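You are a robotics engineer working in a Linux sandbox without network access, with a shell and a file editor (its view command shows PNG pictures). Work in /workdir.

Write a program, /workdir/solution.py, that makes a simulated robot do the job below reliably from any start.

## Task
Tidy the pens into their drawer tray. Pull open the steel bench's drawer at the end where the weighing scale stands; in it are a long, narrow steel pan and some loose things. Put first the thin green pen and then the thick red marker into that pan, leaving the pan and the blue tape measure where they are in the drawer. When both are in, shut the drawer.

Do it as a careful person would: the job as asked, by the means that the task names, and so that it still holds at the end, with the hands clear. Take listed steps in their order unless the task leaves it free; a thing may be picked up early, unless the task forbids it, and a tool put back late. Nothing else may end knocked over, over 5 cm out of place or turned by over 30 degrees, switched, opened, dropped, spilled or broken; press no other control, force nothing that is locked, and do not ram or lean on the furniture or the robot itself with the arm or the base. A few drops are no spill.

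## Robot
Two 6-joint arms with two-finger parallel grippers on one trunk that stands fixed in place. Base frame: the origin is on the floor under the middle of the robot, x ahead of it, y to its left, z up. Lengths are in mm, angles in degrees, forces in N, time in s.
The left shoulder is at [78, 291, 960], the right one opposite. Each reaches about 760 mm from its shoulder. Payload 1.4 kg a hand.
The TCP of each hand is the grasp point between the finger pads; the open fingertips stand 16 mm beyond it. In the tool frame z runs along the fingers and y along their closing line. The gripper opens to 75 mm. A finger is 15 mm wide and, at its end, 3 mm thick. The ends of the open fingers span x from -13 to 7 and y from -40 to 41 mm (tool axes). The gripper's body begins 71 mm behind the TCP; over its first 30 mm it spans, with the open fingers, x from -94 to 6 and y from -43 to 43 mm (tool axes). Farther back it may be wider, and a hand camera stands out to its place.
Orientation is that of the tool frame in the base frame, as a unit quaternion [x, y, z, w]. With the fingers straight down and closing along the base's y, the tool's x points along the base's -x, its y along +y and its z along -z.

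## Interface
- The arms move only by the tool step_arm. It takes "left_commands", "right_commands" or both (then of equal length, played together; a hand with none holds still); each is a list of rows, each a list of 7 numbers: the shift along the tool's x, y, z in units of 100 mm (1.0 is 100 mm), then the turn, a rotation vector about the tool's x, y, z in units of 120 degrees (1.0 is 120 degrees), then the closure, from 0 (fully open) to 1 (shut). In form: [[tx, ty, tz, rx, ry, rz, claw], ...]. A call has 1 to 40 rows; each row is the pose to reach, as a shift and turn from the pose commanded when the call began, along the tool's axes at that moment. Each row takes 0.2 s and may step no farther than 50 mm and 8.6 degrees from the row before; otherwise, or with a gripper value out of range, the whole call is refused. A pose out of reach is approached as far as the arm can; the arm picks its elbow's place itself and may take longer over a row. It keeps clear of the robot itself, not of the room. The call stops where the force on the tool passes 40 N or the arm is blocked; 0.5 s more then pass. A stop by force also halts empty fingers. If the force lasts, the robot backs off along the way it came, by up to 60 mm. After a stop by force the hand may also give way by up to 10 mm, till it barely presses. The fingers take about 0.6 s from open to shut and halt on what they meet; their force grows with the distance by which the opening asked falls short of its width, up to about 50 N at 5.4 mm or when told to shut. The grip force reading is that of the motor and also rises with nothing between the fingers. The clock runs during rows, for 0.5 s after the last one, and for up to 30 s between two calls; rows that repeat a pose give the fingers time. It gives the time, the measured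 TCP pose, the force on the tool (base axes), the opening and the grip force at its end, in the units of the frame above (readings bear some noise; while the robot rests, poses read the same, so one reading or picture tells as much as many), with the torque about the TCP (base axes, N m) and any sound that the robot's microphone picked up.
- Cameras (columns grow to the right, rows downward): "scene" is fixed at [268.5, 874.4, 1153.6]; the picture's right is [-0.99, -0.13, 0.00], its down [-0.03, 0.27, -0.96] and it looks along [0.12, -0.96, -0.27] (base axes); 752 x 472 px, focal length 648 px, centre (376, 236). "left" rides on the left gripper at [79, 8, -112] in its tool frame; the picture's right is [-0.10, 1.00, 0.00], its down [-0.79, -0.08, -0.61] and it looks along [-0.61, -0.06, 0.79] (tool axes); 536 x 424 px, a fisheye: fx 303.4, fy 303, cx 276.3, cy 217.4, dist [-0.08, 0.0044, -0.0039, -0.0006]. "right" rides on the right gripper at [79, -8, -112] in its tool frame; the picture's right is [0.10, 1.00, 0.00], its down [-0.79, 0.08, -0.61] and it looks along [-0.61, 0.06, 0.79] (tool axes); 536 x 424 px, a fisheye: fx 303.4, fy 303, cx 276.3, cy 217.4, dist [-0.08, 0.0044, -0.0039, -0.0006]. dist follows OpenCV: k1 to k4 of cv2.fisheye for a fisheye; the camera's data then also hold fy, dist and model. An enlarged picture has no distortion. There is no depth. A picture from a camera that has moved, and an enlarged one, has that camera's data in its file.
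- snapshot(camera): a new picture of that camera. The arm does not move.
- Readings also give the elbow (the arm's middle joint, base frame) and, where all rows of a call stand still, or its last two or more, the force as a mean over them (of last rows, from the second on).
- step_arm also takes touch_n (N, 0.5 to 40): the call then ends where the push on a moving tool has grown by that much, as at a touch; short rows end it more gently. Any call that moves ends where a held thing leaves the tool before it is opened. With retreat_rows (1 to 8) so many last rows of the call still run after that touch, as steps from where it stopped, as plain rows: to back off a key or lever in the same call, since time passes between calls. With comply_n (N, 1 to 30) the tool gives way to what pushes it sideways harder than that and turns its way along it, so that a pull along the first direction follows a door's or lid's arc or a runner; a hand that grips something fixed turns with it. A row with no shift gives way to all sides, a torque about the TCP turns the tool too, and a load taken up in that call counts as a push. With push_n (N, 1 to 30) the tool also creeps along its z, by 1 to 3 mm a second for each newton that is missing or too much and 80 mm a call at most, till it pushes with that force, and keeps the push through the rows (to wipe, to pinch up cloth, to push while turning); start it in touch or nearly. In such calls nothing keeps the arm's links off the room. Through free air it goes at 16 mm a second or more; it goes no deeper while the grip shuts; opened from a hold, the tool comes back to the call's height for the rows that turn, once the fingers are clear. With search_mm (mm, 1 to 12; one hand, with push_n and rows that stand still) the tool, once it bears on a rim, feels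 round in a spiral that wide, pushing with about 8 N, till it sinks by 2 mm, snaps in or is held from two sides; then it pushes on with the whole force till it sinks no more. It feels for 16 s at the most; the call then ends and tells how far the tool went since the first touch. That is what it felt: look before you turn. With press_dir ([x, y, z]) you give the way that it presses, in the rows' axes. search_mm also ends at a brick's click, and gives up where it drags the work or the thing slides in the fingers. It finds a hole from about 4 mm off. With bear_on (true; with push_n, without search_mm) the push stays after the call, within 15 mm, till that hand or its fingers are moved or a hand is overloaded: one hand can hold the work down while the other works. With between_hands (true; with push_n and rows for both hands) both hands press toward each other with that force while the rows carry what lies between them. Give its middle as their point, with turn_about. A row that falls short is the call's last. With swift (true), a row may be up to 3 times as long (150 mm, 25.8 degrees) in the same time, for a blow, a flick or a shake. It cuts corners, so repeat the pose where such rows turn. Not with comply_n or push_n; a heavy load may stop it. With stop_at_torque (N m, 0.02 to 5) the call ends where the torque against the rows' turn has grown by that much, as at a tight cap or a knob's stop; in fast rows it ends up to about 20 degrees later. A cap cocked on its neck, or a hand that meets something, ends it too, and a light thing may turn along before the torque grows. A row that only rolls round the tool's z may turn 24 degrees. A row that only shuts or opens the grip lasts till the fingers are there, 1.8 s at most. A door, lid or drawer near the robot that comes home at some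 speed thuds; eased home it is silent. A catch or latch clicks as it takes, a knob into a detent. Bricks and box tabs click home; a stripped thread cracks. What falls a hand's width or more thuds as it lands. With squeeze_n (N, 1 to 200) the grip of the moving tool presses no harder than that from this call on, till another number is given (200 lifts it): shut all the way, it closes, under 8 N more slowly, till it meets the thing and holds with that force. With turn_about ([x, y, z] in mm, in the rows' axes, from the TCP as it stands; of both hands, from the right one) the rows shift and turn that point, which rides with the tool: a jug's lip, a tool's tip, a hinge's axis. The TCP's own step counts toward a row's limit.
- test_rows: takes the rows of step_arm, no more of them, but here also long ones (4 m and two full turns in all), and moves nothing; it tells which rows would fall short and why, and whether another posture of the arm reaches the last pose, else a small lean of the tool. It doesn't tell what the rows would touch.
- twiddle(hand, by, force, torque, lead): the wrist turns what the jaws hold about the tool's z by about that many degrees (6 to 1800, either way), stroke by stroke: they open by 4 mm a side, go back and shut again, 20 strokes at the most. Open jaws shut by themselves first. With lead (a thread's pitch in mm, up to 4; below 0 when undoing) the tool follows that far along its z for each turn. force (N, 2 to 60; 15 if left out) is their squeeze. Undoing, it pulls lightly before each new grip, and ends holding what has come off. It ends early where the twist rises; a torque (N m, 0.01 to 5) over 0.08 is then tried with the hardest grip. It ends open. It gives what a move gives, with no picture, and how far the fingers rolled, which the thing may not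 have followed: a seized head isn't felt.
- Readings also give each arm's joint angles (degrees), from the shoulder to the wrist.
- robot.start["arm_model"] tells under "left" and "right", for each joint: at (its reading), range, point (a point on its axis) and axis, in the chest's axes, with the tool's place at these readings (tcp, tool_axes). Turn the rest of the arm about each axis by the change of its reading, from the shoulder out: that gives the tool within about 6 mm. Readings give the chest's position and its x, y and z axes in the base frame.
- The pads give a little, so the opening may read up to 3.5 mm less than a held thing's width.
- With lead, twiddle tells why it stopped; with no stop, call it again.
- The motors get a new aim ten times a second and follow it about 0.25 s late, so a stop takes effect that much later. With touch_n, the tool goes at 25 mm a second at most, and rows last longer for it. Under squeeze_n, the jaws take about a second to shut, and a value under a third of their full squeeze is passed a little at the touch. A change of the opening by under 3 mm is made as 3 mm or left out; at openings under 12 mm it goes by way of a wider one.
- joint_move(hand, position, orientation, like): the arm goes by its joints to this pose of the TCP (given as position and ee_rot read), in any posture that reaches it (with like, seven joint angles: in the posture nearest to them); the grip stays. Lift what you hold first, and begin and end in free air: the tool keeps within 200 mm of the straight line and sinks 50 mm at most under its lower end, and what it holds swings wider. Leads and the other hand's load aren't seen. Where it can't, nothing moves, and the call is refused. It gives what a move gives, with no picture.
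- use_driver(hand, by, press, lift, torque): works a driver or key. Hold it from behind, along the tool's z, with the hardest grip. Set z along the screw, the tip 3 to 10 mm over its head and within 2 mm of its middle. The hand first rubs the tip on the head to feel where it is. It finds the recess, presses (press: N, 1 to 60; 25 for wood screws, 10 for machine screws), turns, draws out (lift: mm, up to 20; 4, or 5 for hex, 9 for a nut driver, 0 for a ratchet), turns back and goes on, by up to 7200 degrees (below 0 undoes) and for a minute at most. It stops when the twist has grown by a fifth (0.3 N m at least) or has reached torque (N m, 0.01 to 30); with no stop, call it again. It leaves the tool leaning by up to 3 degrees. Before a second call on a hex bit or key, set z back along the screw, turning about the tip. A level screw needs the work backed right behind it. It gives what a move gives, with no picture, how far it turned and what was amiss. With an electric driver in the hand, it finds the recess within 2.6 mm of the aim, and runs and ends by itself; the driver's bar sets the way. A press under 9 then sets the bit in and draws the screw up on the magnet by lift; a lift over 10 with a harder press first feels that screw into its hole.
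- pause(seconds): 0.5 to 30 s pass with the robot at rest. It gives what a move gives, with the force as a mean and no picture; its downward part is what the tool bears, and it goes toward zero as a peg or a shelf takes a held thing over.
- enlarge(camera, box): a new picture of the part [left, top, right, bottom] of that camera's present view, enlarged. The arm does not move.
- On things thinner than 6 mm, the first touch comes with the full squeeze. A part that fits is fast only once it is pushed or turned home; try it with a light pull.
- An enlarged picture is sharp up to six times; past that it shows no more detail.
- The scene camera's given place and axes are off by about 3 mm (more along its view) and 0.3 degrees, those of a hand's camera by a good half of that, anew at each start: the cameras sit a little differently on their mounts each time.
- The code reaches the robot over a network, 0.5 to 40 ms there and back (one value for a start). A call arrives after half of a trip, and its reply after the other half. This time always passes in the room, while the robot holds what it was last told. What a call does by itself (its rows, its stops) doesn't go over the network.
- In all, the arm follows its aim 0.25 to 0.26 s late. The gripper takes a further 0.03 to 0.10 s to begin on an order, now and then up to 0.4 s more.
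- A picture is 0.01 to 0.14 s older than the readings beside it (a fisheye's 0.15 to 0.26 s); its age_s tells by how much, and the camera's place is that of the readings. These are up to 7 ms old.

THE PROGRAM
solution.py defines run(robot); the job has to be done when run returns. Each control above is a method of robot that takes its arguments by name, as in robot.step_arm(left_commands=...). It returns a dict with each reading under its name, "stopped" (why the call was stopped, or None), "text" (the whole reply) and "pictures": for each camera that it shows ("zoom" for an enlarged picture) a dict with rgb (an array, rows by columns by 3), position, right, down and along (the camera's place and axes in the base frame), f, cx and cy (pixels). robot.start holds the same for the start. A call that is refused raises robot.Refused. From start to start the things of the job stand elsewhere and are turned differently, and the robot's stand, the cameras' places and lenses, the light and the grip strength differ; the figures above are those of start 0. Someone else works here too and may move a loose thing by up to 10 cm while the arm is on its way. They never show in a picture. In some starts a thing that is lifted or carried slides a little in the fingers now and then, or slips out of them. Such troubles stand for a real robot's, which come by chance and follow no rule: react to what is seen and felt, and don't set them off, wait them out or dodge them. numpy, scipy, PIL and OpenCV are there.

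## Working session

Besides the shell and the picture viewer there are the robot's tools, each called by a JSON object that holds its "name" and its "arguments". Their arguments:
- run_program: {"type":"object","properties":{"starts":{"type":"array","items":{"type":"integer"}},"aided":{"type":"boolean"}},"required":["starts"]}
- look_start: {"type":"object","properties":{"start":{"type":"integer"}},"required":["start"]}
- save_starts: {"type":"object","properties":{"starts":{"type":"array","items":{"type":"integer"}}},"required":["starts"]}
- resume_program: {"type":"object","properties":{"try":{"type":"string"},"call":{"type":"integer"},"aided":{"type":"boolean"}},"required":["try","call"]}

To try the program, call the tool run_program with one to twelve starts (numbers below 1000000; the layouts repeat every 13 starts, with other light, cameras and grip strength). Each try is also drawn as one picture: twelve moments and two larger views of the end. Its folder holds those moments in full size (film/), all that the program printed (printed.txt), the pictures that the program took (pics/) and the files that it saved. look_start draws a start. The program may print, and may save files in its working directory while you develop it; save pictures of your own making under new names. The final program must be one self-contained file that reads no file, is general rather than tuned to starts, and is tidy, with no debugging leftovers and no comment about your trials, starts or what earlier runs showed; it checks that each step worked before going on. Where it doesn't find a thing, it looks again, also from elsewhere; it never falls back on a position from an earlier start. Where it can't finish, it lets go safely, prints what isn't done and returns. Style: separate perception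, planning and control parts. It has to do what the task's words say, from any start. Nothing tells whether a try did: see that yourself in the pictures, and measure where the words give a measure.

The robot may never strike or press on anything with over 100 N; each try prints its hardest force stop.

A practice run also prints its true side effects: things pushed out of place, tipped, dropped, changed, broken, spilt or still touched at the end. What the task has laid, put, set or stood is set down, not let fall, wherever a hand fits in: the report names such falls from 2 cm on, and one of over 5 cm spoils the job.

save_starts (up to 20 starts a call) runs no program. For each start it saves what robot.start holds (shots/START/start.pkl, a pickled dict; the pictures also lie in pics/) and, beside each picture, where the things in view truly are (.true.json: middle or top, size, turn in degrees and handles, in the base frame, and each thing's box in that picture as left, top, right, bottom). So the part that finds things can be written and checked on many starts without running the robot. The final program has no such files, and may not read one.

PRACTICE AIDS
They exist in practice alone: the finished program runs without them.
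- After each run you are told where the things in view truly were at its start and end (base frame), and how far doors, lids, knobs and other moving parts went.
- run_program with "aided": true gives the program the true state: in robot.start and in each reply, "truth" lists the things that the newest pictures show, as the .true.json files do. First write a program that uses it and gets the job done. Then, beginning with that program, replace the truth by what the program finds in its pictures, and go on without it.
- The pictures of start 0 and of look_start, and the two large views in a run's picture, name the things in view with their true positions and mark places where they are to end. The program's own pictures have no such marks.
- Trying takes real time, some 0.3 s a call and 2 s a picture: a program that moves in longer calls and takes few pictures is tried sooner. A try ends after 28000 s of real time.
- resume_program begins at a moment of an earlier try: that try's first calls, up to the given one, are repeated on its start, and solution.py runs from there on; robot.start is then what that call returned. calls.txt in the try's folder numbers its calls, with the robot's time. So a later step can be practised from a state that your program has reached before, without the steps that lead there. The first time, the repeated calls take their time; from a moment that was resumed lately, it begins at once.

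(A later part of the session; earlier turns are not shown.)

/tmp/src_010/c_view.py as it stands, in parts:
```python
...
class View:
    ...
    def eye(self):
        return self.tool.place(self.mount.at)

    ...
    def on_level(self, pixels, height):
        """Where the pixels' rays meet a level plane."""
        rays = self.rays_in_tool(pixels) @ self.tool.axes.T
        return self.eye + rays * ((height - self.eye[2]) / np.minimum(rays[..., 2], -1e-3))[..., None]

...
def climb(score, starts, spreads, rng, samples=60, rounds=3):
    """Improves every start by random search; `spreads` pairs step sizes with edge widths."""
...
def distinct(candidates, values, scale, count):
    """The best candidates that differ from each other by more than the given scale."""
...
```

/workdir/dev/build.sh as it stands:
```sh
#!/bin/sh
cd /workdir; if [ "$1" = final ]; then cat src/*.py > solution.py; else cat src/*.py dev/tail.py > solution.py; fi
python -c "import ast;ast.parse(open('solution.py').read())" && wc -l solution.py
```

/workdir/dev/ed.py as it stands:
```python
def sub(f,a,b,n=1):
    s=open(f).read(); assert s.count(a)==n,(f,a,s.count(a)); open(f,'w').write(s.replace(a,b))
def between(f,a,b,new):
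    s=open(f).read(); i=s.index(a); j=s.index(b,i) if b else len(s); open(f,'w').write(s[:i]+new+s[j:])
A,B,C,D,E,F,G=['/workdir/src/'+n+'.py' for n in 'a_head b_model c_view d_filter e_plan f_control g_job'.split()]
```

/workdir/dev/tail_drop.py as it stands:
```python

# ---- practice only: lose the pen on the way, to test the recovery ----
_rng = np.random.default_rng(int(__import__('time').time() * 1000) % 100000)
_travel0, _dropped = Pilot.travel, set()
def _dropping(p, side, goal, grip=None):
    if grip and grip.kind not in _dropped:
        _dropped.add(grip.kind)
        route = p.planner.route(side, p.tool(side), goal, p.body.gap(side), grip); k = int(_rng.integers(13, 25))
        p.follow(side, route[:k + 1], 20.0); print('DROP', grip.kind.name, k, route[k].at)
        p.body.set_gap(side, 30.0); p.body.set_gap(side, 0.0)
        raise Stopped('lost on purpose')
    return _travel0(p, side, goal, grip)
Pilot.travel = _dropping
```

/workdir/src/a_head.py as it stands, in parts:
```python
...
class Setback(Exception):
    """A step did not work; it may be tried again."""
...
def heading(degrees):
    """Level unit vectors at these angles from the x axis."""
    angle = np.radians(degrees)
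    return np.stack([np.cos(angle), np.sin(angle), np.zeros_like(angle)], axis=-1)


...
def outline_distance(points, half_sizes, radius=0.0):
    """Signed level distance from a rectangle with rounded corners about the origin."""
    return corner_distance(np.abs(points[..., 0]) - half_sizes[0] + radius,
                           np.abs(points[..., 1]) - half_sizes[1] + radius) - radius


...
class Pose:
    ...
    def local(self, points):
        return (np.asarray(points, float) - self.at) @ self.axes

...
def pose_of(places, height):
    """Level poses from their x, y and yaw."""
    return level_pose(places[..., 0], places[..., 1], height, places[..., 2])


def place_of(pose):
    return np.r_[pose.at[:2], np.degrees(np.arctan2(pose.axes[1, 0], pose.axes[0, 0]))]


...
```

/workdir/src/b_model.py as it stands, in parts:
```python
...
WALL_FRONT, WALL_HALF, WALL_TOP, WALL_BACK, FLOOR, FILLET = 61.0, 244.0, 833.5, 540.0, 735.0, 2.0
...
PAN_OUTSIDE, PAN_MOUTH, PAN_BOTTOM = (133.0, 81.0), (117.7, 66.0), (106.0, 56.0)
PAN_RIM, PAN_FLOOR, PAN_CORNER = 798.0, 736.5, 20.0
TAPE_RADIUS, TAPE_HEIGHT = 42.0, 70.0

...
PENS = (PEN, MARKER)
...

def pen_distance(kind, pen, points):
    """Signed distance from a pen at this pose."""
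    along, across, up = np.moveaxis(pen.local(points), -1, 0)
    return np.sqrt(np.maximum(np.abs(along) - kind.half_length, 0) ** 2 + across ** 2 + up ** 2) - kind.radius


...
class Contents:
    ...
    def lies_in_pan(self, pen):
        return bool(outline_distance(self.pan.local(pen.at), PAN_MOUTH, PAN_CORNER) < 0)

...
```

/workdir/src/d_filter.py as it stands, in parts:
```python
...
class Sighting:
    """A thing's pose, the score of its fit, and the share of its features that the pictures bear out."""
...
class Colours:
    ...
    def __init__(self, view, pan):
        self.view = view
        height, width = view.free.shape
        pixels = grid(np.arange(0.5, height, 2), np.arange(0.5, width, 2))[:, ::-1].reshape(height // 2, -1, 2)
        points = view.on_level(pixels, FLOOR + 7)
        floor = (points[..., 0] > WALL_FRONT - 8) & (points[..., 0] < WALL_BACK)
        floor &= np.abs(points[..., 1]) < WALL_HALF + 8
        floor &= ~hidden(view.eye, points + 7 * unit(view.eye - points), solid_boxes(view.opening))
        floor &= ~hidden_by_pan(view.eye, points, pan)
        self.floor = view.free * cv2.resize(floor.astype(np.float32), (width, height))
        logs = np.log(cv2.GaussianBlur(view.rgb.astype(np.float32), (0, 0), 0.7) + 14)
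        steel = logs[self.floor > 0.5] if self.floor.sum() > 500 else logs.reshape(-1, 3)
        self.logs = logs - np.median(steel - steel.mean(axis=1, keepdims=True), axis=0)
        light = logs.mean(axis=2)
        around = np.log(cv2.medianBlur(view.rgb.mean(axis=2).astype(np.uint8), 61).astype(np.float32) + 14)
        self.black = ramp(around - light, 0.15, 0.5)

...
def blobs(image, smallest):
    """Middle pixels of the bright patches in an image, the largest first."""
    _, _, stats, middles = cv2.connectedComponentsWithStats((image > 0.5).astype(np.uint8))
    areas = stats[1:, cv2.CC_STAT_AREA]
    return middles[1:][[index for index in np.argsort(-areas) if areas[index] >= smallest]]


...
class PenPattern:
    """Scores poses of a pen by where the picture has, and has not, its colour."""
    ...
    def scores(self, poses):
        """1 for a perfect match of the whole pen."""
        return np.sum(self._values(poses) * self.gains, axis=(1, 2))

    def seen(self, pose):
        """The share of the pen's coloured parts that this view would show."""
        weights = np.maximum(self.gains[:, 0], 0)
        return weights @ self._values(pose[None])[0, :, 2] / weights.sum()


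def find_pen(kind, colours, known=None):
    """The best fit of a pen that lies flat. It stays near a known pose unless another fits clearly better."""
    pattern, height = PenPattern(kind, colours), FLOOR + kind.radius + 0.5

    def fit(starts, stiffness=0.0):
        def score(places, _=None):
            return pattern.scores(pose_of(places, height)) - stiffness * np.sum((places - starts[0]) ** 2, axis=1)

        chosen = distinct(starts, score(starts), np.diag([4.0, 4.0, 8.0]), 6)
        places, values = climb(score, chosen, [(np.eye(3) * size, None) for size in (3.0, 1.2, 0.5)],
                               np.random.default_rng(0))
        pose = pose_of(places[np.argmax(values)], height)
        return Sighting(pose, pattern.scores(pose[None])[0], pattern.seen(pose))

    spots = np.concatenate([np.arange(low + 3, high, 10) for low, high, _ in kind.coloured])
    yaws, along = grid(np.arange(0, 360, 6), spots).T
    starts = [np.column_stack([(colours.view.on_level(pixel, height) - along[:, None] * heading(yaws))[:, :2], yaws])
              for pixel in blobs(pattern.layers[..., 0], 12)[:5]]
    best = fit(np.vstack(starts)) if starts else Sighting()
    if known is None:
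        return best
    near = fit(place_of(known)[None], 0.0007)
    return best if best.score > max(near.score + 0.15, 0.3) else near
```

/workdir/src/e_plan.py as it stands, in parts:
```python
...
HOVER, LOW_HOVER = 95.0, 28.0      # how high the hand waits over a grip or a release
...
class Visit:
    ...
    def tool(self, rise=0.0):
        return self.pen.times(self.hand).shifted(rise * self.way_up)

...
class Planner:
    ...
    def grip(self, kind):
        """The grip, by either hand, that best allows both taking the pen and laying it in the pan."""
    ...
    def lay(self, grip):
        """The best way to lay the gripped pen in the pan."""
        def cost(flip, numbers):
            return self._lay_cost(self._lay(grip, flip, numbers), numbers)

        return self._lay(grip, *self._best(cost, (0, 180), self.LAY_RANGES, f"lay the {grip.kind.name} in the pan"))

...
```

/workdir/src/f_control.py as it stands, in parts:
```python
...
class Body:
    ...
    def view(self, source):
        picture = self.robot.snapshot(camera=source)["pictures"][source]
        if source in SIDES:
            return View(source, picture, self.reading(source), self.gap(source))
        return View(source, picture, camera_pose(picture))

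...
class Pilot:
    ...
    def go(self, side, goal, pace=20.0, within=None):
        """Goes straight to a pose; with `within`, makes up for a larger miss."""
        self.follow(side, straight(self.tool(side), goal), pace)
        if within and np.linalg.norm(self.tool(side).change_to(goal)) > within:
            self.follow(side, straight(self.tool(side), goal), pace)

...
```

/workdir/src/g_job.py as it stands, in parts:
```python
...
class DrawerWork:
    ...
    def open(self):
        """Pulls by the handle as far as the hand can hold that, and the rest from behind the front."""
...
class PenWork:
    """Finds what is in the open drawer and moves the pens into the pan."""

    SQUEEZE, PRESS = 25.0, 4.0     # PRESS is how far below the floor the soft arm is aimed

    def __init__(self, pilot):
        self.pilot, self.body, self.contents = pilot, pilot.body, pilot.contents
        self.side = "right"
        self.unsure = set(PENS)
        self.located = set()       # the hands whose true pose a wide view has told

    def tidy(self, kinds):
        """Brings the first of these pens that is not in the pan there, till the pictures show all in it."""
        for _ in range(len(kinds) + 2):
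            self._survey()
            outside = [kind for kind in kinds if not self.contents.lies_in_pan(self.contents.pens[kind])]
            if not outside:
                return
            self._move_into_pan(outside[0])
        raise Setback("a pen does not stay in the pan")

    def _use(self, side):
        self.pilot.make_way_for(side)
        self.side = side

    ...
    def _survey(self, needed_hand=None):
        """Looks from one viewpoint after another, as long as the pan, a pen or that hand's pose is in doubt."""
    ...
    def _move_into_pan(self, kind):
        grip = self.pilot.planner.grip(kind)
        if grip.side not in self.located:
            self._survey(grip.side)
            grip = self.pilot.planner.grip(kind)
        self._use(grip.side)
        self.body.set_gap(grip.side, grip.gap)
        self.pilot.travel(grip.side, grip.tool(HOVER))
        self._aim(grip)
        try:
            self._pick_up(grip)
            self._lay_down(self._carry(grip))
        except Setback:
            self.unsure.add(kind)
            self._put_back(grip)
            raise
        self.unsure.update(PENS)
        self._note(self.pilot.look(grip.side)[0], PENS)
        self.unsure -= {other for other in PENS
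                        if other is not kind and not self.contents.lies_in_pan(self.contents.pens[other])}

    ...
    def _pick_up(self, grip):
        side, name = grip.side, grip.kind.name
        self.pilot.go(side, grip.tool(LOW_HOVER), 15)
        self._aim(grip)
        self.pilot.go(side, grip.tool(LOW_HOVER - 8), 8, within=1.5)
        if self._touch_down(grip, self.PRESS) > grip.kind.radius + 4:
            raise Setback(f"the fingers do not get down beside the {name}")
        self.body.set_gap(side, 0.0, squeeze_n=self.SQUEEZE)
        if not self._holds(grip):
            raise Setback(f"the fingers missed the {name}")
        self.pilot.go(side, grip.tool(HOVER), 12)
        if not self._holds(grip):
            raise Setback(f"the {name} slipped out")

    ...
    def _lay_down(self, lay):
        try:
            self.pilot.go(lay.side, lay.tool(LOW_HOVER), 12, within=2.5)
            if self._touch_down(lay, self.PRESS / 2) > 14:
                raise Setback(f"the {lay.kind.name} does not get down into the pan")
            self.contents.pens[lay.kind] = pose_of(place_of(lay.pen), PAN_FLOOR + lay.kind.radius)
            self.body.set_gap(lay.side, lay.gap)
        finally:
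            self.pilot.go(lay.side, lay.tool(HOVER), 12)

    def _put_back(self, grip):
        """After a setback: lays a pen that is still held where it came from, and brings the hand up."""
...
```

```bash
cd /workdir && python dev/chk.py 014 | cut -c1-400; ls runs/014_start136; for s in 130 131 132 133 134 135 136 137; do echo == $s; grep -E "DROP|Setback|plan|pen [01]|marker [01]" runs/014_start$s/detail.txt | cut -c1-170 | tail -22; done | head -150
```

```text
014_start130 | pen [-51.  19.] z744 yaw34 mar [-36. -39.] z747 yaw1 | min share 0.64 Done.
      moved marker pen [(38, [119.0, 113.0, 744.0, -65.0]), (84, [143.0, -63.0, 753.0, -96.0]), (85, [125.0, -64.0, 747.0, -89.0])]
      Setback: lost on purpose
      Setback: lost on purpose
014_start131 | pen [-36.  22.] z744 yaw-4 mar [-17. -13.] z748 yaw-4 | min share 0.63 Done.
      Setback: lost on purpose
      Setback: lost on purpose
014_start132 | pen [-41. -20.] z744 yaw14 mar [-16. -42.] z748 yaw4 | min share 0.69 Done.
      Setback: lost on purpose
      Setback: lost on purpose
014_start133 | pen [-35.  28.] z744 yaw18 mar [-31.  16.] z755 yaw-23 | min share 0.66 Done.
      Setback: lost on purpose
      Setback: lost on purpose
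014_start134 | pen [-1. 15.] z743 yaw-1 mar [-25. -29.] z749 yaw19 | min share 0.65 Done.
      moved pen [(25, [250.0, 194.0, 740.0, -160.0]), (56, [193.0, 113.0, 741.0, -179.0]), (75, [186.0, -107.0, 778.0, -91.0]), (76, [184.0, -109.0, 771.0, -91.0]), (77, [190.0, -107.0, 745.0, -91.0]), (80, [178.0, -106.0, 743.0, -91.0])]
      moved marker pen [(38, [111.0, 133.0, 744.0, 97.0]), (56, [95.0, 131.0, 745.0, 97.0]), (94, [138.0, -80.0, 751.0, -69.0])]
      Setback: the left arm stopped (stopped in row 4 (left hand): the held thing left the tool; the commanded pose is now the measured one)
      Setback: lost on purpose
014_start135 | pen [-27.  12.] z743 yaw-25 mar [-41. -27.] z749 yaw0 | min share 0.65 Done.
      Setback: lost on purpose
      Setback: lost on purpose
014_start136 | pen [-13.  20.] z744 yaw-4 mar [-11.  48.] z747 yaw0 | min share 0.63 Done.
      moved pen [(25, [245.0, 133.0, 740.0, -52.0]), (55, [238.0, -28.0, 739.0, 11.0]), (72, [158.0, -39.0, 739.0, 11.0]), (99, [207.0, -110.0, 784.0, -2.0]), (100, [203.0, -111.0, 774.0, -2.0]), (101, [204.0, -112.0, 744.0, -2.0])]
      Setback: lost on purpose
      Setback: the green pen is not where it was
      Setback: lost on purpose
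014_start137 | pen [ -3. -16.] z744 yaw4 mar [ 5. 22.] z748 yaw4 | min share 0.58 Done.
      moved pen [(25, [257.0, 161.0, 740.0, -10.0]), (59, [260.0, 1.0, 741.0, -35.0]), (77, [208.0, -136.0, 784.0, 3.0]), (78, [204.0, -137.0, 773.0, 3.0]), (79, [207.0, -138.0, 745.0, 3.0])]
      moved marker pen [(38, [104.0, 148.0, 744.0, -75.0]), (94, [168.0, -21.0, 745.0, -6.0]), (116, [201.0, -176.0, 782.0, 3.0]), (118, [197.0, -178.0, 752.0, 3.0])]
      Setback: lost on purpose
      Setback: lost on purpose
calls.txt
detail.txt
film
film.png
log.pkl
looks.pkl
pics
printed.txt
solution.py
== 130
      green pen 0.96 seen 1.00 [211.5 131.2  64.9] true [213. 129.  65.]
    plan left green pen pen [181.8 -98.8 -90. ] along -1 z [ 24.   8. -97.] gap 21 margins [23.7 28.6 33.  22.2]
DROP green pen 17 [177.6 -19.5 863.9]
Setback: lost on purpose
      green pen 0.64 seen 0.95 [183.9 -53.6 -56.2] true [183. -49. -56.] unsure
      red marker 0.93 seen 1.00 [119.3 113.6 -65.7] true [119. 113. -65.]
      green pen 0.60 seen 0.77 [183.8 -54.1 -55.9] true [183. -49. -56.] unsure
      red marker 0.89 seen 1.00 [120.  113.2 -65.8] true [119. 113. -65.]
      green pen 0.96 seen 1.00 [181.3 -48.8 -56.4] true [183. -49. -56.]
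      red marker 0.54 seen 0.76 [117.  117.6 -65.1] true [119. 113. -65.]
    plan left red marker pen [117.  117.6 -65.1] along -8 z [  8. -20. -98.] gap 45 margins [26.6 13.4 27.8 35.9]
      red marker 0.91 seen 1.00 [120.9 112.1 -66.1] true [119. 113. -65.]
      red marker 0.95 seen 1.00 [120.6 114.1 -66.3] true [119. 113. -65.]
    plan left red marker pen [162.4 -92.1 -65.4] along -8 z [  8. -20. -98.] gap 28 margins [19.  19.4 22.9 13.3]
DROP red marker 13 [139.   24.5 869.5]
Setback: lost on purpose
      green pen 0.62 seen 0.95 [183.3 -52.4 -56.3] true [183. -49. -56.]
      red marker 0.57 seen 0.61 [ 127.1 -159.5   91.4] true [125. -64. -89.] unsure
      green pen 0.60 seen 0.77 [183.3 -53.5 -55.8] true [183. -49. -56.]
      red marker 0.56 seen 0.61 [ 126.5 -161.1   91.2] true [125. -64. -89.] unsure
      green pen 0.97 seen 1.00 [181.6 -49.1 -56.2] true [183. -49. -56.]
      red marker 0.86 seen 1.00 [125.6 -60.8 -89.2] true [125. -64. -89.]
== 131
      green pen 0.55 seen 1.00 [271.9 218.9 -22.1] true [274. 221. -14.]
      red marker 0.51 seen 0.98 [ 96.2 177.3 -85.8] true [ 98. 171. -86.] unsure
      green pen 0.44 seen 0.58 [273.2 221.3 -17.1] true [274. 221. -14.]
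      red marker 0.95 seen 1.00 [ 98.7 173.  -86.3] true [ 98. 171. -86.]
    plan left green pen pen [273.2 221.3 -17.1] along 28 z [ 23.  31. -92.] gap 29 margins [13.4  9.6 12.6 19.1]
      green pen 0.95 seen 1.00 [273.5 222.7 -14.9] true [274. 221. -14.]
      green pen 0.95 seen 1.00 [273.4 223.9 -14.5] true [274. 221. -14.]
    plan left green pen pen [227.7 -36.8 -81.1] along 28 z [ 23.  31. -92.] gap 21 margins [25.  18.7 17.6 12.3]
DROP green pen 24 [209.3 -54.5 858.9]
Setback: lost on purpose
      green pen 0.57 seen 1.00 [224.3 -24.  -76.2] true [222. -20. -76.] unsure
      red marker 0.97 seen 1.00 [ 98.4 172.6 -86.3] true [ 98. 171. -86.]
      green pen 0.71 seen 0.85 [224.1 -24.3 -75.9] true [222. -20. -76.]
      red marker 0.75 seen 0.80 [ 98.9 171.8 -86.6] true [ 98. 171. -86.]
    plan right red marker pen [ 98.9 171.8 -86.6] along 11 z [-38. -18. -91.] gap 37 margins [16.2  9.2 24.3 21. ]
      red marker 0.77 seen 1.00 [ 98.4 177.  -86.6] true [ 98. 171. -86.]
      red marker 0.70 seen 0.97 [ 98.1 179.  -86.9] true [ 98. 171. -86.]
    plan right red marker pen [195.4 -64.1 -75.1] along 11 z [-38. -18. -91.] gap 28 margins [18.8 20.2 39.6 19.5]
DROP red marker 22 [192.7 -57.6 860.5]
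Setback: lost on purpose
      green pen 0.87 seen 1.00 [223.4 -18.4 -76.5] true [222. -20. -76.]
      red marker 0.87 seen 1.00 [194.7 -47.1 -76.7] true [194. -49. -76.]
== 132
      green pen 0.96 seen 1.00 [173.5 166.6 138. ] true [178. 166. 139.]
    plan right green pen pen [299.1 -76.9  95.3] along -4 z [ 29. -24. -93.] gap 21 margins [23.4 25.  33.5 25.4]
DROP green pen 18 [251.9 -49.2 862.4]
Setback: lost on purpose
      green pen 0.97 seen 1.00 [257.6 -44.5 110. ] true [258. -43. 110.]
      red marker 0.85 seen 1.00 [ 74.8  47.2 -86. ] true [ 75.  45. -86.]
    plan right red marker pen [ 74.8  47.2 -86. ] along 12 z [-41. -43. -80.] gap 23 margins [ 0.   8.2 14.   9.2]
      red marker 0.81 seen 1.00 [ 75.3  50.4 -86.5] true [ 75.  45. -86.]
      red marker 0.72 seen 0.87 [ 77.9  52.2 -87.9] true [ 75.  45. -86.]
    plan right red marker pen [302.4 -64.5 -79.5] along 12 z [-41. -43. -80.] gap 28 margins [15.2 20.1 41.7 26.7]
DROP red marker 18 [238.9 -79.  868.4]
Setback: lost on purpose
      green pen 0.94 seen 1.00 [257.7 -44.2 109.6] true [257. -43. 110.]
      red marker 0.36 seen 0.46 [ 254.2 -157.5   96.3] true [238. -70. -80.] unsure
      green pen 0.39 seen 0.37 [256.3 -44.4 110.1] true [257. -43. 110.]
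      red marker 0.59 seen 0.74 [240.8 -68.5 -78.9] true [238. -70. -80.] unsure
      green pen 0.86 seen 1.00 [258.  -52.  109.8] true [257. -43. 110.]
      red marker 0.32 seen 0.44 [ 255.  -169.7   96.5] true [238. -70. -80.] unsure
      green pen 0.85 seen 1.00 [257.3 -49.2 110. ] true [257. -43. 110.]
      red marker 0.56 seen 0.61 [ 254.2 -166.5   98.2] true [238. -70. -80.] unsure
      green pen 0.95 seen 1.00 [256.6 -43.4 110. ] true [257. -43. 110.]
      red marker 0.85 seen 1.00 [239.4 -67.3 -81.5] true [238. -70. -80.]
== 133
      green pen 0.94 seen 1.00 [219.5  74.8 157.2] true [221.  77. 157.]
      red marker 0.85 seen 1.00 [129.8 185.5 168.4] true [132. 188. 169.]
      green pen 0.92 seen 1.00 [218.4  73.  157.3] true [221.  77. 157.]
      red marker 0.78 seen 1.00 [128.6 183.2 168.9] true [132. 188. 169.]
    plan right green pen pen [218.4  73.  157.3] along 10 z [-14. -12. -98.] gap 36 margins [46.2 27.  63.4 20.8]
      green pen 0.98 seen 1.00 [220.1  74.4 157.4] true [221.  77. 157.]
      green pen 0.95 seen 1.00 [220.4  75.5 157.3] true [221.  77. 157.]
    plan right green pen pen [ 246.  -101.5  151.7] along 10 z [-14. -12. -98.] gap 21 margins [25.  29.1 36.5 43.6]
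DROP green pen 14 [206.5 -34.9 862.1]
Setback: lost on purpose
      green pen 0.97 seen 1.00 [223.3 -74.2 167.1] true [221. -72. 167.]
      red marker 0.84 seen 1.00 [130.  185.2 168.7] true [132. 188. 169.]
    plan right red marker pen [130.  185.2 168.7] along -16 z [ 30. -44. -85.] gap 42 margins [39.1 11.9 12.5  8. ]
      red marker 0.94 seen 1.00 [129.8 185.9 168.1] true [132. 188. 169.]
      red marker 0.95 seen 1.00 [130.2 187.2 168.4] true [132. 188. 169.]
    plan right red marker pen [ 216.5 -111.   156.1] along -16 z [ 30. -44. -85.] gap 28 margins [25.8 16.2 25.5 12. ]
DROP red marker 20 [217.6 -79.1 870.1]
Setback: lost on purpose
      green pen 0.43 seen 1.00 [223.9 -75.4 169.1] true [221. -74. 169.]
      red marker 0.71 seen 1.00 [222.9 -87.7 124.9] true [219. -87. 128.]
== 134
    plan left green pen pen [ 250.8  193.6 -161.2] along 32 z [-42. -17. -89.] gap 32 margins [37.4 18.3 30.2 21.6]
      green pen 0.98 seen 1.00 [ 252.1  195.7 -160.7] true [ 250.  194. -160.]
      green pen 0.98 seen 1.00 [ 253.8  195.7 -160.8] true [ 250.  194. -160.]
    plan left green pen pen [183.7 -95.7  88.5] along 32 z [-42. -17. -89.] gap 21 margins [22.  23.  25.4 19. ]
Setback: the left arm stopped (stopped in row 4 (left hand): the held thing left the tool; the commanded pose is now the measured one)
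      green pen 0.93 seen 1.00 [ 194.2  114.9 -179.2] true [ 193.  113. -179.]
      red marker 0.79 seen 1.00 [ 95.4 132.   97.4] true [ 95. 131.  97.]
    plan right green pen pen [ 194.2  114.9 -179.2] along -1 z [-16. -31. -94.] gap 36 margins [51.2  9.4 49.3  7.6]
      green pen 0.92 seen 1.00 [ 192.9  115.3 -178.4] true [ 193.  113. -179.]
      green pen 0.78 seen 1.00 [ 193.7  114.4 -177.3] true [ 193.  113. -179.]
    plan right green pen pen [ 182.8 -102.1  -90.3] along -1 z [-16. -31. -94.] gap 21 margins [23.5 25.6 41.6 43.6]
      red marker 0.00 seen 0.00 [ 95.4 132.   97.4] true [ 95. 131.  97.]
      green pen 0.98 seen 1.00 [ 179.7 -102.8  -90.2] true [ 178. -106.  -91.]
      red marker 0.00 seen 0.00 [ 95.4 132.   97.4] true [ 95. 131.  97.] unsure
    plan right red marker pen [ 95.4 132.   97.4] along -20 z [ 42.  20. -89.] gap 34 margins [15.7  9.8 22.9  9.4]
      red marker 0.87 seen 1.00 [ 94.2 135.8  97.9] true [ 95. 131.  97.]
      red marker 0.78 seen 1.00 [ 95.3 137.8  97.5] true [ 95. 131.  97.]
    plan right red marker pen [ 147.5 -124.5  -83. ] along -20 z [ 42.  20. -89.] gap 28 margins [15.4 16.4 29.1 12. ]
DROP red marker 16 [132.5 -82.8 887.3]
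Setback: lost on purpose
      green pen 0.98 seen 1.00 [ 179.2 -105.1  -90.9] true [ 178. -106.  -91.]
      red marker 0.90 seen 1.00 [134.3 -80.  -71.6] true [135. -81. -71.]
== 135
      green pen 0.57 seen 1.00 [272.9 127.  -22.7] true [273. 127. -20.] unsure
      red marker 0.82 seen 0.93 [112.9 156.8 105.9] true [116. 154. 106.]
      green pen 0.58 seen 1.00 [271.4 125.6 -24.2] true [273. 127. -20.] unsure
      red marker 0.53 seen 0.62 [111.1 157.9 105.1] true [116. 154. 106.]
      green pen 0.97 seen 1.00 [273.7 127.8 -20.3] true [273. 127. -20.]
      red marker 0.94 seen 1.00 [114.2 154.2 105.3] true [116. 154. 106.]
    plan right green pen pen [273.7 127.8 -20.3] along 0 z [ 26.  15. -96.] gap 36 margins [60.8 41.5 80.1 17.7]
      green pen 0.96 seen 1.00 [273.2 128.2 -20.3] true [273. 127. -20.]
      green pen 0.93 seen 1.00 [278.2 128.6 -20.7] true [273. 127. -20.]
    plan right green pen pen [126.7 -80.2  90.1] along 0 z [ 26.  15. -96.] gap 21 margins [24.5 28.2 44.4 35.6]
DROP green pen 18 [160.1 -31.7 861.7]
Setback: lost on purpose
      green pen 0.97 seen 1.00 [155.7 -52.6  65.1] true [156. -53.  65.]
      red marker 0.83 seen 0.95 [112.9 156.  105.7] true [116. 154. 106.]
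    plan right red marker pen [112.9 156.  105.7] along -37 z [ 35.  24. -91.] gap 41 margins [36.1 20.9 26.1 21.4]
      red marker 0.86 seen 1.00 [113.  157.3 105.7] true [116. 154. 106.]
      red marker 0.83 seen 1.00 [113.4 158.5 105.5] true [116. 154. 106.]
    plan right red marker pen [126.8 -65.5  94.7] along -37 z [ 35.  24. -91.] gap 28 margins [14.2 25.4 31.4 37.3]
DROP red marker 15 [132.8 -21.5 873.1]
Setback: lost on purpose
      green pen 0.96 seen 1.00 [156.6 -52.1  66.1] true [156. -53.  65.]
      red marker 0.89 seen 1.00 [119.  -38.3  91. ] true [118. -39.  90.]
== 136
Setback: the green pen is not where it was
      red marker 0.72 seen 1.00 [ 91.8 106.9 -71.1] true [ 94. 103. -71.]
      green pen 0.00 seen 0.00 [237.7 -26.9  12. ] true [158. -39.  11.] unsure
      red marker 0.62 seen 1.00 [ 91.4 107.5 -70.8] true [ 94. 103. -71.]
      green pen 0.93 seen 1.00 [157.1 -38.1  11.5] true [158. -39.  11.]
      red marker 0.94 seen 1.00 [ 94.2 102.7 -71. ] true [ 94. 103. -71.]
    plan right green pen pen [157.1 -38.1  11.5] along 31 z [  9. -27. -96.] gap 16 margins [ 5.5  4.  12.9  9.5]
      green pen 0.98 seen 1.00 [158.  -37.7  11.2] true [158. -39.  11.]
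      green pen 0.97 seen 1.00 [160.2 -37.4  11.2] true [158. -39.  11.]
    plan right green pen pen [ 207.2 -110.9   -2. ] along 31 z [  9. -27. -96.] gap 21 margins [25.7 21.  24.9 26.6]
      red marker 0.19 seen 0.22 [ 96.3  98.9 -71.8] true [ 94. 103. -71.]
      green pen 0.97 seen 1.00 [ 205.2 -111.5   -1.7] true [ 204. -112.   -2.]
      red marker 0.34 seen 0.38 [ 63.9  77.2 145.3] true [ 94. 103. -71.] unsure
```

```bash
cd /workdir && cp -r src /tmp/src_before_relay && python - <<'EOF'
exec(open('dev/ed.py').read())
# the pan's bottom lies a little above the drawer's floor
sub(B,'''PAN_RIM, PAN_FLOOR, PAN_CORNER = 798.0, 736.5, 20.0
''','''PAN_RIM, PAN_FLOOR, PAN_CORNER = 798.0, 737.5, 20.0
''')
sub(B,'''def pen_distance(kind, pen, points):''','''def is_over_pan(points, pan):
    return outline_distance(pan.local(points), PAN_MOUTH, PAN_CORNER) < 0


def lying_poses(kind, places, pan):
    """Poses of a pen that lies at these places (x, y, yaw), in the pan or on the drawer's floor."""
    return pose_of(places, np.where(is_over_pan(places * [1, 1, 0], pan), PAN_FLOOR, FLOOR) + kind.radius + 0.5)


def pen_distance(kind, pen, points):''')
sub(B,"return bool(outline_distance(self.pan.local(pen.at), PAN_MOUTH, PAN_CORNER) < 0)","return bool(is_over_pan(pen.at, self.pan))")
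sub(D,'''        self.view = view
        height, width''','''        self.view, self.pan = view, pan
        height, width''')
between(D,'''    pattern, height = PenPattern(kind, colours)''','''    spots = np.concatenate''','''    pattern, poses_at = PenPattern(kind, colours), partial(lying_poses, kind, pan=colours.pan)

    def fit(starts, stiffness=0.0):
        def score(places, _=None):
            return pattern.scores(poses_at(places)) - stiffness * np.sum((places - starts[0]) ** 2, axis=1)

        chosen = distinct(starts, score(starts), np.diag([4.0, 4.0, 8.0]), 6)
        places, values = climb(score, chosen, [(np.eye(3) * size, None) for size in (3.0, 1.2, 0.5)],
                               np.random.default_rng(0))
        pose = poses_at(places[np.argmax(values)])
        return Sighting(pose, pattern.scores(pose[None])[0], pattern.seen(pose))

''')
sub(D,'''    starts = [np.column_stack([(colours.view.on_level(pixel, height) - along[:, None] * heading(yaws))[:, :2], yaws])
              for pixel in blobs(pattern.layers[..., 0], 12)[:5]]
''','''    patches = colours.view.on_level(blobs(pattern.layers[..., 0], 12)[:5], FLOOR + kind.radius)
    starts = [np.column_stack([(patch - along[:, None] * heading(yaws))[:, :2], yaws]) for patch in patches]
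''')
sub(G,"self.contents.pens[lay.kind] = pose_of(place_of(lay.pen), PAN_FLOOR + lay.kind.radius)","self.contents.pens[lay.kind] = lying_poses(lay.kind, place_of(lay.pen), self.contents.pan)")
sub(G,'''        self.located = set()       # the hands whose true pose a wide view has told
''','''        self.located = set()       # the hands whose true pose a wide view has told
        self.retakes = dict.fromkeys(PENS, 0)      # tries left to set down a pen that got into the pan by a fall
''')
between(G,'''    def tidy(self, kinds):''','''    def _use(self, side):''','''    def tidy(self, kinds):
        """Lays the first of these pens that is not laid in the pan there, till the pictures show all in it."""
        for _ in range(len(kinds) + 2):
            self._survey()
            waiting = [kind for kind in kinds
                       if self.retakes[kind] > 0 or not self.contents.lies_in_pan(self.contents.pens[kind])]
            if not waiting:
                return
            self.retakes[waiting[0]] -= 1
            self._move_into_pan(waiting[0])
        raise Setback("a pen does not stay in the pan")

''')
sub(G,'''            self._put_back(grip)
            raise
        self.unsure.update(PENS)
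''','''            self._put_back(grip)
            raise
        self.retakes[kind] = 0
        self.unsure.update(PENS)
''')
sub(G,'''            raise Setback(f"the fingers missed the {name}")
        self.pilot.go(side, grip.tool(HOVER), 12)
''','''            raise Setback(f"the fingers missed the {name}")
        self.retakes[grip.kind] = self.RETAKES
        self.pilot.go(side, grip.tool(HOVER), 12)
''')
sub(G,'''    SQUEEZE, PRESS = 25.0, 4.0     # PRESS is how far below the floor the soft arm is aimed
''','''    SQUEEZE, PRESS = 25.0, 4.0     # PRESS is how far below the floor the soft arm is aimed
    RETAKES = 3
''')
EOF
grep -n PAN_FLOOR src/*.py; grep -h -B1 -A3 "true" runs/012_start101/detail.txt | head -5; grep -h "  move" runs/012_start10[1-4]/detail.txt | awk '{ if ($0 ~ /to \[ *[-0-9.]+ +[-0-9.]+ +7[3-5]/) print }' | cut -c1-170 | head -40
```

```text
src/b_model.py:12:PAN_RIM, PAN_FLOOR, PAN_CORNER = 798.0, 737.5, 20.0
src/b_model.py:113:    return pose_of(places, np.where(is_over_pan(places * [1, 1, 0], pan), PAN_FLOOR, FLOOR) + kind.radius + 0.5)
src/e_plan.py:185:            slope = (PAN_MOUTH[1] - PAN_BOTTOM[1] + 1) * ramp(PAN_RIM - z, 0, PAN_RIM - PAN_FLOOR)
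src/e_plan.py:249:        return Visit(grip.side, grip.kind, pen.shifted(np.multiply.outer(PAN_FLOOR - lowest, UP)), grip.hand,
src/e_plan.py:254:        drop = lay.pen.at[:, 2] - PAN_FLOOR - lay.kind.radius
  4   move right t 8 to [-147.5  -70.   915. ] miss [ 1.2 -1.   7.2  0.7 -0.3  0.1] F [ 0.  -0.3  1.3] gap 0.0
    drawer [ 674.  -113.3] true [676.0, -100.0, 790.0]
  6   gap right 44 -> 43.9 force 0
  7   move right t 22 to [-79.5 -40.  861.6] miss [-5.7 -0.7 -5.  -0.9  0.9 -0.5] F [-4.1 -1.7  0.6] gap 43.9
  8 look right sc 32 0.67 0.66 op -0.3 (true 0.0) yaw -0.2 err [ 4.3  1.4 -1.8  2.7 -1.5 -1.4 -0.1  0.7 -0.2 -0.2  0.3  0.2] at [-84.7 -36.4 857.3]
 51   move right t 102 to [243.6 105.1 749.8] miss [-1.6 -0.7  1.8 -0.1 -0.1 -0.2] F [-7.3 -3.8  1.2] gap 34.9
 58   move right t 117 to [177.7 -91.3 755.4] miss [ 2.2 -0.7  2.1  0.1 -0.3 -0.2] F [-0.2  0.4  1.9] gap 8.8
 70   move right t 142 to [135.4 179.2 752.1] miss [ 1.8 -1.6  4.   0.1 -0.1 -0.5] F [-0.3 -1.9  2.6] gap 44.9
 78   move right t 161 to [ 146.2 -115.2  758.6] miss [ 0.9 -0.2  3.3 -0.1 -0.  -0. ] F [-1.1 -0.2  2.1] gap 16.1
 79   move right t 163 to [ 146.2 -115.2  759.6] miss [ 1.1 -0.1  1.8  0.1 -0.1 -0.1] F [ 1.4 -0.1  3.1] gap 16.1
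 48   move left t 100 to [232.6 147.3 749.3] miss [-2.6  1.5  1.   0.5  0.5 -0.2] F [-5.3  1.8  1.4] gap 32.2
 49   move left t 101 to [232.6 147.3 750.3] miss [-0.5  0.3 -0.5  0.  -0.  -0. ] F [-5.8  2.4  2. ] gap 32.2
 56   move left t 118 to [237.4 -41.8 755.3] miss [-0.5 -0.5  1.5  0.1  0.1 -0.1] F [-4.3  4.4  1.4] gap 8.8
 68   move right t 146 to [158.3 136.8 751.1] miss [-2.  -0.7  2.1 -0.1  0.2  0.3] F [-5.3 -4.9  1.7] gap 42.2
 76   move right t 166 to [220.5 -75.  755.5] miss [ 2.2  0.8  2.5 -0.1 -0.2 -0.2] F [-0.1  0.9  1. ] gap 16.0
 48   move left t 98 to [254.  155.4 749. ] miss [ 0.9 -0.4  6.7  0.1 -0.1  0.1] F [-2.9  2.   1.5] gap 30.3
 49   move left t 99 to [254.  155.4 751. ] miss [ 2.8 -0.9  0.2 -0.4 -0.6 -0.4] F [ 0.1 -0.3  0.8] gap 30.3
 57   move left t 117 to [209.4 -70.1 755.6] miss [ 0.9 -1.1  0.  -0.   0.2 -0.1] F [-2.5  4.6  1.8] gap 8.9
 69   move right t 146 to [134.2 134.4 750.9] miss [ 1.3 -1.   2.6  0.3 -0.1  0.1] F [-0.1 -1.9  2.5] gap 44.0
 77   move right t 165 to [186.2 -97.3 754.4] miss [-0.1 -1.3  2.2 -0.5  0.3 -0. ] F [-2.  -1.9  1.4] gap 15.9
 51   move left t 103 to [186.1 130.4 749.2] miss [ 3.  -0.9  7.6 -0.4 -0.6  0.1] F [ 1.4 -1.6  4.2] gap 34.8
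 52   move left t 104 to [186.1 130.4 751.2] miss [ 3.  -1.2  5.   0.1 -0.1 -0. ] F [ 2.9 -2.3  6.4] gap 34.8
 59   move left t 122 to [179.6 -92.4 754.9] miss [ 0.9 -2.6 12.4 -0.7 -0.7 -0.3] F [-2.5  2.2  1.7] gap 8.8
 61   move left t 125 to [179.6 -92.4 757. ] miss [-0.2  0.   0.1 -0.   0.   0. ] F [ 0.8 -0.4  1.3] gap 8.8
 72   move left t 145 to [118.4 123.5 750.1] miss [ 3.4 -1.7  1.8 -0.3 -0.6 -0.1] F [1.  1.3 1.8] gap 45.8
 73   move left t 146 to [118.4 123.5 751.9] miss [ 3.  -1.5 -0.4 -0.1 -0.2  0. ] F [ 4.1 -1.7  2.1] gap 45.8
 79   move left t 161 to [153.4 -77.4 756.9] miss [ 1.4  0.   2.1 -0.  -0.4 -0.1] F [ 1.4 -0.7  2.9] gap 16.0
```

```bash
cd /workdir && python - <<'EOF'
exec(open('dev/ed.py').read())
sub(B,"798.0, 737.5, 20.0","798.0, 738.5, 20.0")
sub(G,'''        self.retakes[grip.kind] = self.RETAKES
''','')
sub(G,'''    RETAKES = 3
''','')
sub(G,'''        self.retakes = dict.fromkeys(PENS, 0)      # tries left to set down a pen that got into the pan by a fall
''','''        self.retakes = dict.fromkeys(PENS, 3)      # tries left to take up and lay a pen that fell into the pan
''')
between(G,'''    def tidy(self, kinds):''','''    def _use(self, side):''','''    def tidy(self, kinds):
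        """Lays the first of these pens that is not yet laid in the pan, till the pictures show all in it."""
        for _ in range(len(kinds) + 2):
            self._survey()
            inside = {kind: self.contents.lies_in_pan(self.contents.pens[kind]) for kind in kinds}
            kind = next((kind for kind in kinds if not inside[kind] or self.retakes[kind] > 0), None)
            if kind is None:
                return
            self.retakes[kind] -= inside[kind]
            self._move_into_pan(kind)
            self.retakes[kind] = 0
        raise Setback("a pen does not stay in the pan")

''')
sub(G,'''        self.retakes[kind] = 0
        self.unsure.update(PENS)
''','''        self.unsure.update(PENS)
''')
EOF
dev/build.sh && cat dev/tail_drop.py >> solution.py && python dev/t17.py 380 | tail -30
```

```text
1805 solution.py
[[30.7 15.2 85.1 80.6 90.  30.4]] [30.8, 15.2, 0.0, 85.0, 80.6, 90.1, 30.5] [7.4] [[-0.  0. -0.]] [[[ 353.1 -125.5 1230.3]
  [ 408.   -92.9 1155.3]]]
rest (array([[-33.7,   0.5, 101.9,  77.7,  90. ,  -3.7]]), array([10.3]))
[(array([[ 35.7,  20.2, 101.1,  24.5, 112.1,  28.9]]), array([63.5])), (array([[ 18.5,   6.8, 131.8,  -7. , 104.1,  12.2]]), array([43.2])), (array([[ 47.7,  35.9,  83.4,  26.9, 121.6,  37.9]]), array([46.1]))] [array([452.5, -70. , 915. ]), array([ 456.6, -200. ,  888.5]), array([455.1,  40. , 896.7])] 82
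 0 pen clip 13 s  -1 l tilt 14 gap 35 room [66. 26. 29.] spare 25.0 way [0. 0.] | l tilt 19 gap 21 room [24. 29. 32.] spare 21.0 way [-0.1  0.2] at [-2. 19. -0.] drop 3 | route room 32 spare 21 top 853 turn 156 t6.3
 0 ker clip 13 s -10 l tilt 13 gap 40 room [30. 13. 25.] spare 28.0 way [0.2 0.2] | l tilt  9 gap 28 room [15. 16. 22.] spare 14.0 way [-0.   0.2] at [-15. -16.  -3.] drop 5 | route room 35 spare 14 top 856 turn 31 t5.7
 1 pen clip 42 s  28 l tilt 23 gap 29 room [12.  9. 17.] spare 20.0 way [-0.3 -0.3] | l tilt 29 gap 21 room [24. 20. 19.] spare 13.0 way [-0.2  0.1] at [-16.  24.  -8.] drop 5 | route room 27 spare 15 top 859 turn 66 t6.5
 1 ker clip 7 s  11 r tilt 25 gap 37 room [16.  9. 25.] spare 18.0 way [ 0.2 -0.4] | r tilt 22 gap 28 room [17. 20. 26.] spare 21.0 way [0. 0.] at [ -6. -15.  -7.] drop 2 | route room 36 spare 18 top 873 turn 9 t5.9
 2 pen clip 12 s  -3 r tilt 24 gap 32 room [53. 18. 48.] spare 11.0 way [ 0.  -0.3] | r tilt 22 gap 21 room [22. 26. 31.] spare 23.0 way [-0.2 -0.3] at [ -4.  20. 180.] drop 1 | route room 33 spare 13 top 854 turn 43 t5.8
 2 ker clip 5 s  13 r tilt 34 gap 23 room [-0.  6. 15.] spare 9.0 way [ 0.2 -0.2] | r tilt 22 gap 28 room [13. 15. 21.] spare 16.0 way [-0.1 -0.4] at [-11. -10.   2.] drop 5 | route room 23 spare 9 top 861 turn 32 t5.7
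 3 pen clip 14 s  10 r tilt 11 gap 36 room [49. 30. 67.] spare 20.0 way [-0.2 -0.1] | r tilt 14 gap 21 room [25. 30. 34.] spare 45.0 way [-0.2 -0.1] at [   0.   17. -180.] drop 1 | route room 34 spare 20 top 853 turn 7 t5.8
 3 ker clip 27 s -18 r tilt 32 gap 46 room [35. 12. 13.] spare 9.0 way [ 0.2 -0.6] | r tilt 14 gap 28 room [13. 17. 17.] spare 16.0 way [ 0. -0.] at [ -20.   -8. -177.] drop 7 | route room 21 spare 10 top 865 turn 25 t5.7
 4 pen clip 36 s  32 l tilt 27 gap 33 room [37. 18. 29.] spare 26.0 way [-0.1 -0.1] | l tilt 30 gap 21 room [23. 24. 25.] spare 20.0 way [-0.1  0.1] at [-10.  20. 179.] drop 2 | route room 34 spare 18 top 872 turn 111 t5.6
 4 ker clip 29 s -25 r tilt 25 gap 36 room [30. 15. 25.] spare 15.0 way [ 0.1 -0.2] | r tilt 23 gap 28 room [17. 17. 17.] spare 12.0 way [0. 0.] at [ 16. -14.   8.] drop 3 | route room 41 spare 9 top 898 turn 179 t5.5
 5 pen clip 15 s  -1 r tilt 21 gap 37 room [56. 36. 76.] spare 15.0 way [-0.4 -0.1] | r tilt 19 gap 21 room [24. 25. 33.] spare 34.0 way [0. 0.] at [ -1. -18. 180.] drop 2 | route room 42 spare 22 top 872 turn 110 t5.6
 5 ker clip 21 s -16 r tilt 23 gap 38 room [34. 16. 26.] spare 14.0 way [ 0.1 -0.1] | r tilt 21 gap 28 room [18. 24. 22.] spare 50.0 way [-0.1 -0.2] at [-14.  21. 176.] drop 2 | route room 29 spare 14 top 856 turn 31 t5.5
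 6 pen clip 16 s   3 r tilt 15 gap 36 room [96. 40. 58.] spare 12.0 way [-0.3 -0.1] | r tilt 13 gap 21 room [24. 29. 31.] spare 37.0 way [-0.1 -0.2] at [-4. 18. -1.] drop 1 | route room 34 spare 17 top 853 turn 53 t5.5
 6 ker clip 8 s  10 r tilt 31 gap 30 room [16.  9. 16.] spare 9.0 way [ 0.2 -0.2] | r tilt 22 gap 28 room [19. 20. 20.] spare 51.0 way [-0.1  0. ] at [ 17. -21. 173.] drop 4 | route room 24 spare 9 top 875 turn 115 t5.7
 7 pen clip 16 s  -1 r tilt 30 gap 36 room [62. 38. 71.] spare 10.0 way [-0.2 -0.1] | r tilt 28 gap 21 room [24. 19. 18.] spare 42.0 way [-0.  0.] at [-18.  20. 169.] drop 4 | route room 37 spare 13 top 856 turn 35 t5.6
 7 ker clip 7 s  -6 r tilt 16 gap 36 room [18. 15. 21.] spare 6.0 way [ 0.1 -0. ] | r tilt 15 gap 28 room [16. 22. 20.] spare 14.0 way [0. 0.] at [ 12. -23. 175.] drop 4 | route room 23 spare 6 top 856 turn 75 t5.7
 8 pen clip 7 s  -9 l tilt 22 gap 31 room [61. 11. 29.] spare 15.0 way [-0.1 -0.3] | l tilt 25 gap 21 room [24. 20. 30.] spare 19.0 way [-0.1  0.2] at [-5. 18. -1.] drop 4 | route room 29 spare 13 top 855 turn 162 t5.6
 8 ker clip 23 s -18 r tilt 21 gap 36 room [33. 14. 27.] spare 13.0 way [ 0.2 -0.3] | r tilt 21 gap 28 room [18. 20. 19.] spare 13.0 way [0. 0.] at [ 16. -18.   8.] drop 2 | route room 21 spare 10 top 872 turn 178 t5.6
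 9 pen clip 9 s  -8 r tilt 28 gap 35 room [69. 23. 42.] spare 13.0 way [-0.3 -0.4] | r tilt 22 gap 21 room [24. 20. 33.] spare 55.0 way [-0. -0.] at [ -0.  18. 180.] drop 4 | route room 34 spare 28 top 857 turn 71 t5.7
 9 ker clip 43 s -39 r tilt 28 gap 36 room [26. 11. 19.] spare 11.0 way [ 0.2 -0.2] | r tilt 26 gap 28 room [17. 21. 19.] spare 55.0 way [-0.1 -0.1] at [ -17.  -22. -174.] drop 4 | route room 28 spare 11 top 860 turn 92 t5.7
10 pen clip 25 s  21 r tilt 23 gap 36 room [48. 29. 69.] spare 14.0 way [-0.2 -0. ] | r tilt 19 gap 21 room [27. 24. 27.] spare 17.0 way [0. 0.] at [   6.   17. -174.] drop 2 | route room 47 spare 17 top 872 turn 68 t5.6
10 ker clip 21 s  -4 r tilt 32 gap 47 room [36. 11. 34.] spare 15.0 way [ 0.1 -0.6] | r tilt 23 gap 28 room [16. 19. 24.] spare 18.0 way [0. 0.] at [  12.  -16. -174.] drop 2 | route room 23 spare 17 top 874 turn 145 t5.4
11 pen clip 41 s  38 l tilt 25 gap 33 room [37. 22. 35.] spare 20.0 way [-0.3 -0.3] | l tilt 35 gap 21 room [18. 22. 24.] spare 14.0 way [-0.2  0.1] at [-12.  21. 174.] drop 6 | route room 35 spare 11 top 855 turn 122 t5.9
11 ker clip 24 s -20 r tilt 21 gap 44 room [48. 25. 34.] spare 19.0 way [-0.3 -0.2] | r tilt 15 gap 28 room [15. 18. 24.] spare 16.0 way [0. 0.] at [ -4. -14.  -5.] drop 1 | route room 31 spare 15 top 855 turn 157 t5.8
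12 pen clip 7 s  -9 l tilt 22 gap 30 room [60. 13. 38.] spare 18.0 way [-0.1 -0.2] | l tilt 29 gap 21 room [23. 18. 18.] spare 15.0 way [-0.2  0.1] at [ 18. -18. 171.] drop 4 | route room 35 spare 14 top 855 turn 127 t5.4
12 ker clip 16 s -11 r tilt 18 gap 44 room [48. 24. 46.] spare 20.0 way [ 0.1 -0.3] | r tilt 16 gap 28 room [17. 22. 23.] spare 19.0 way [0. 0.] at [  7.  19. 175.] drop 0 | route room 35 spare 18 top 871 turn 136 t5.4
```

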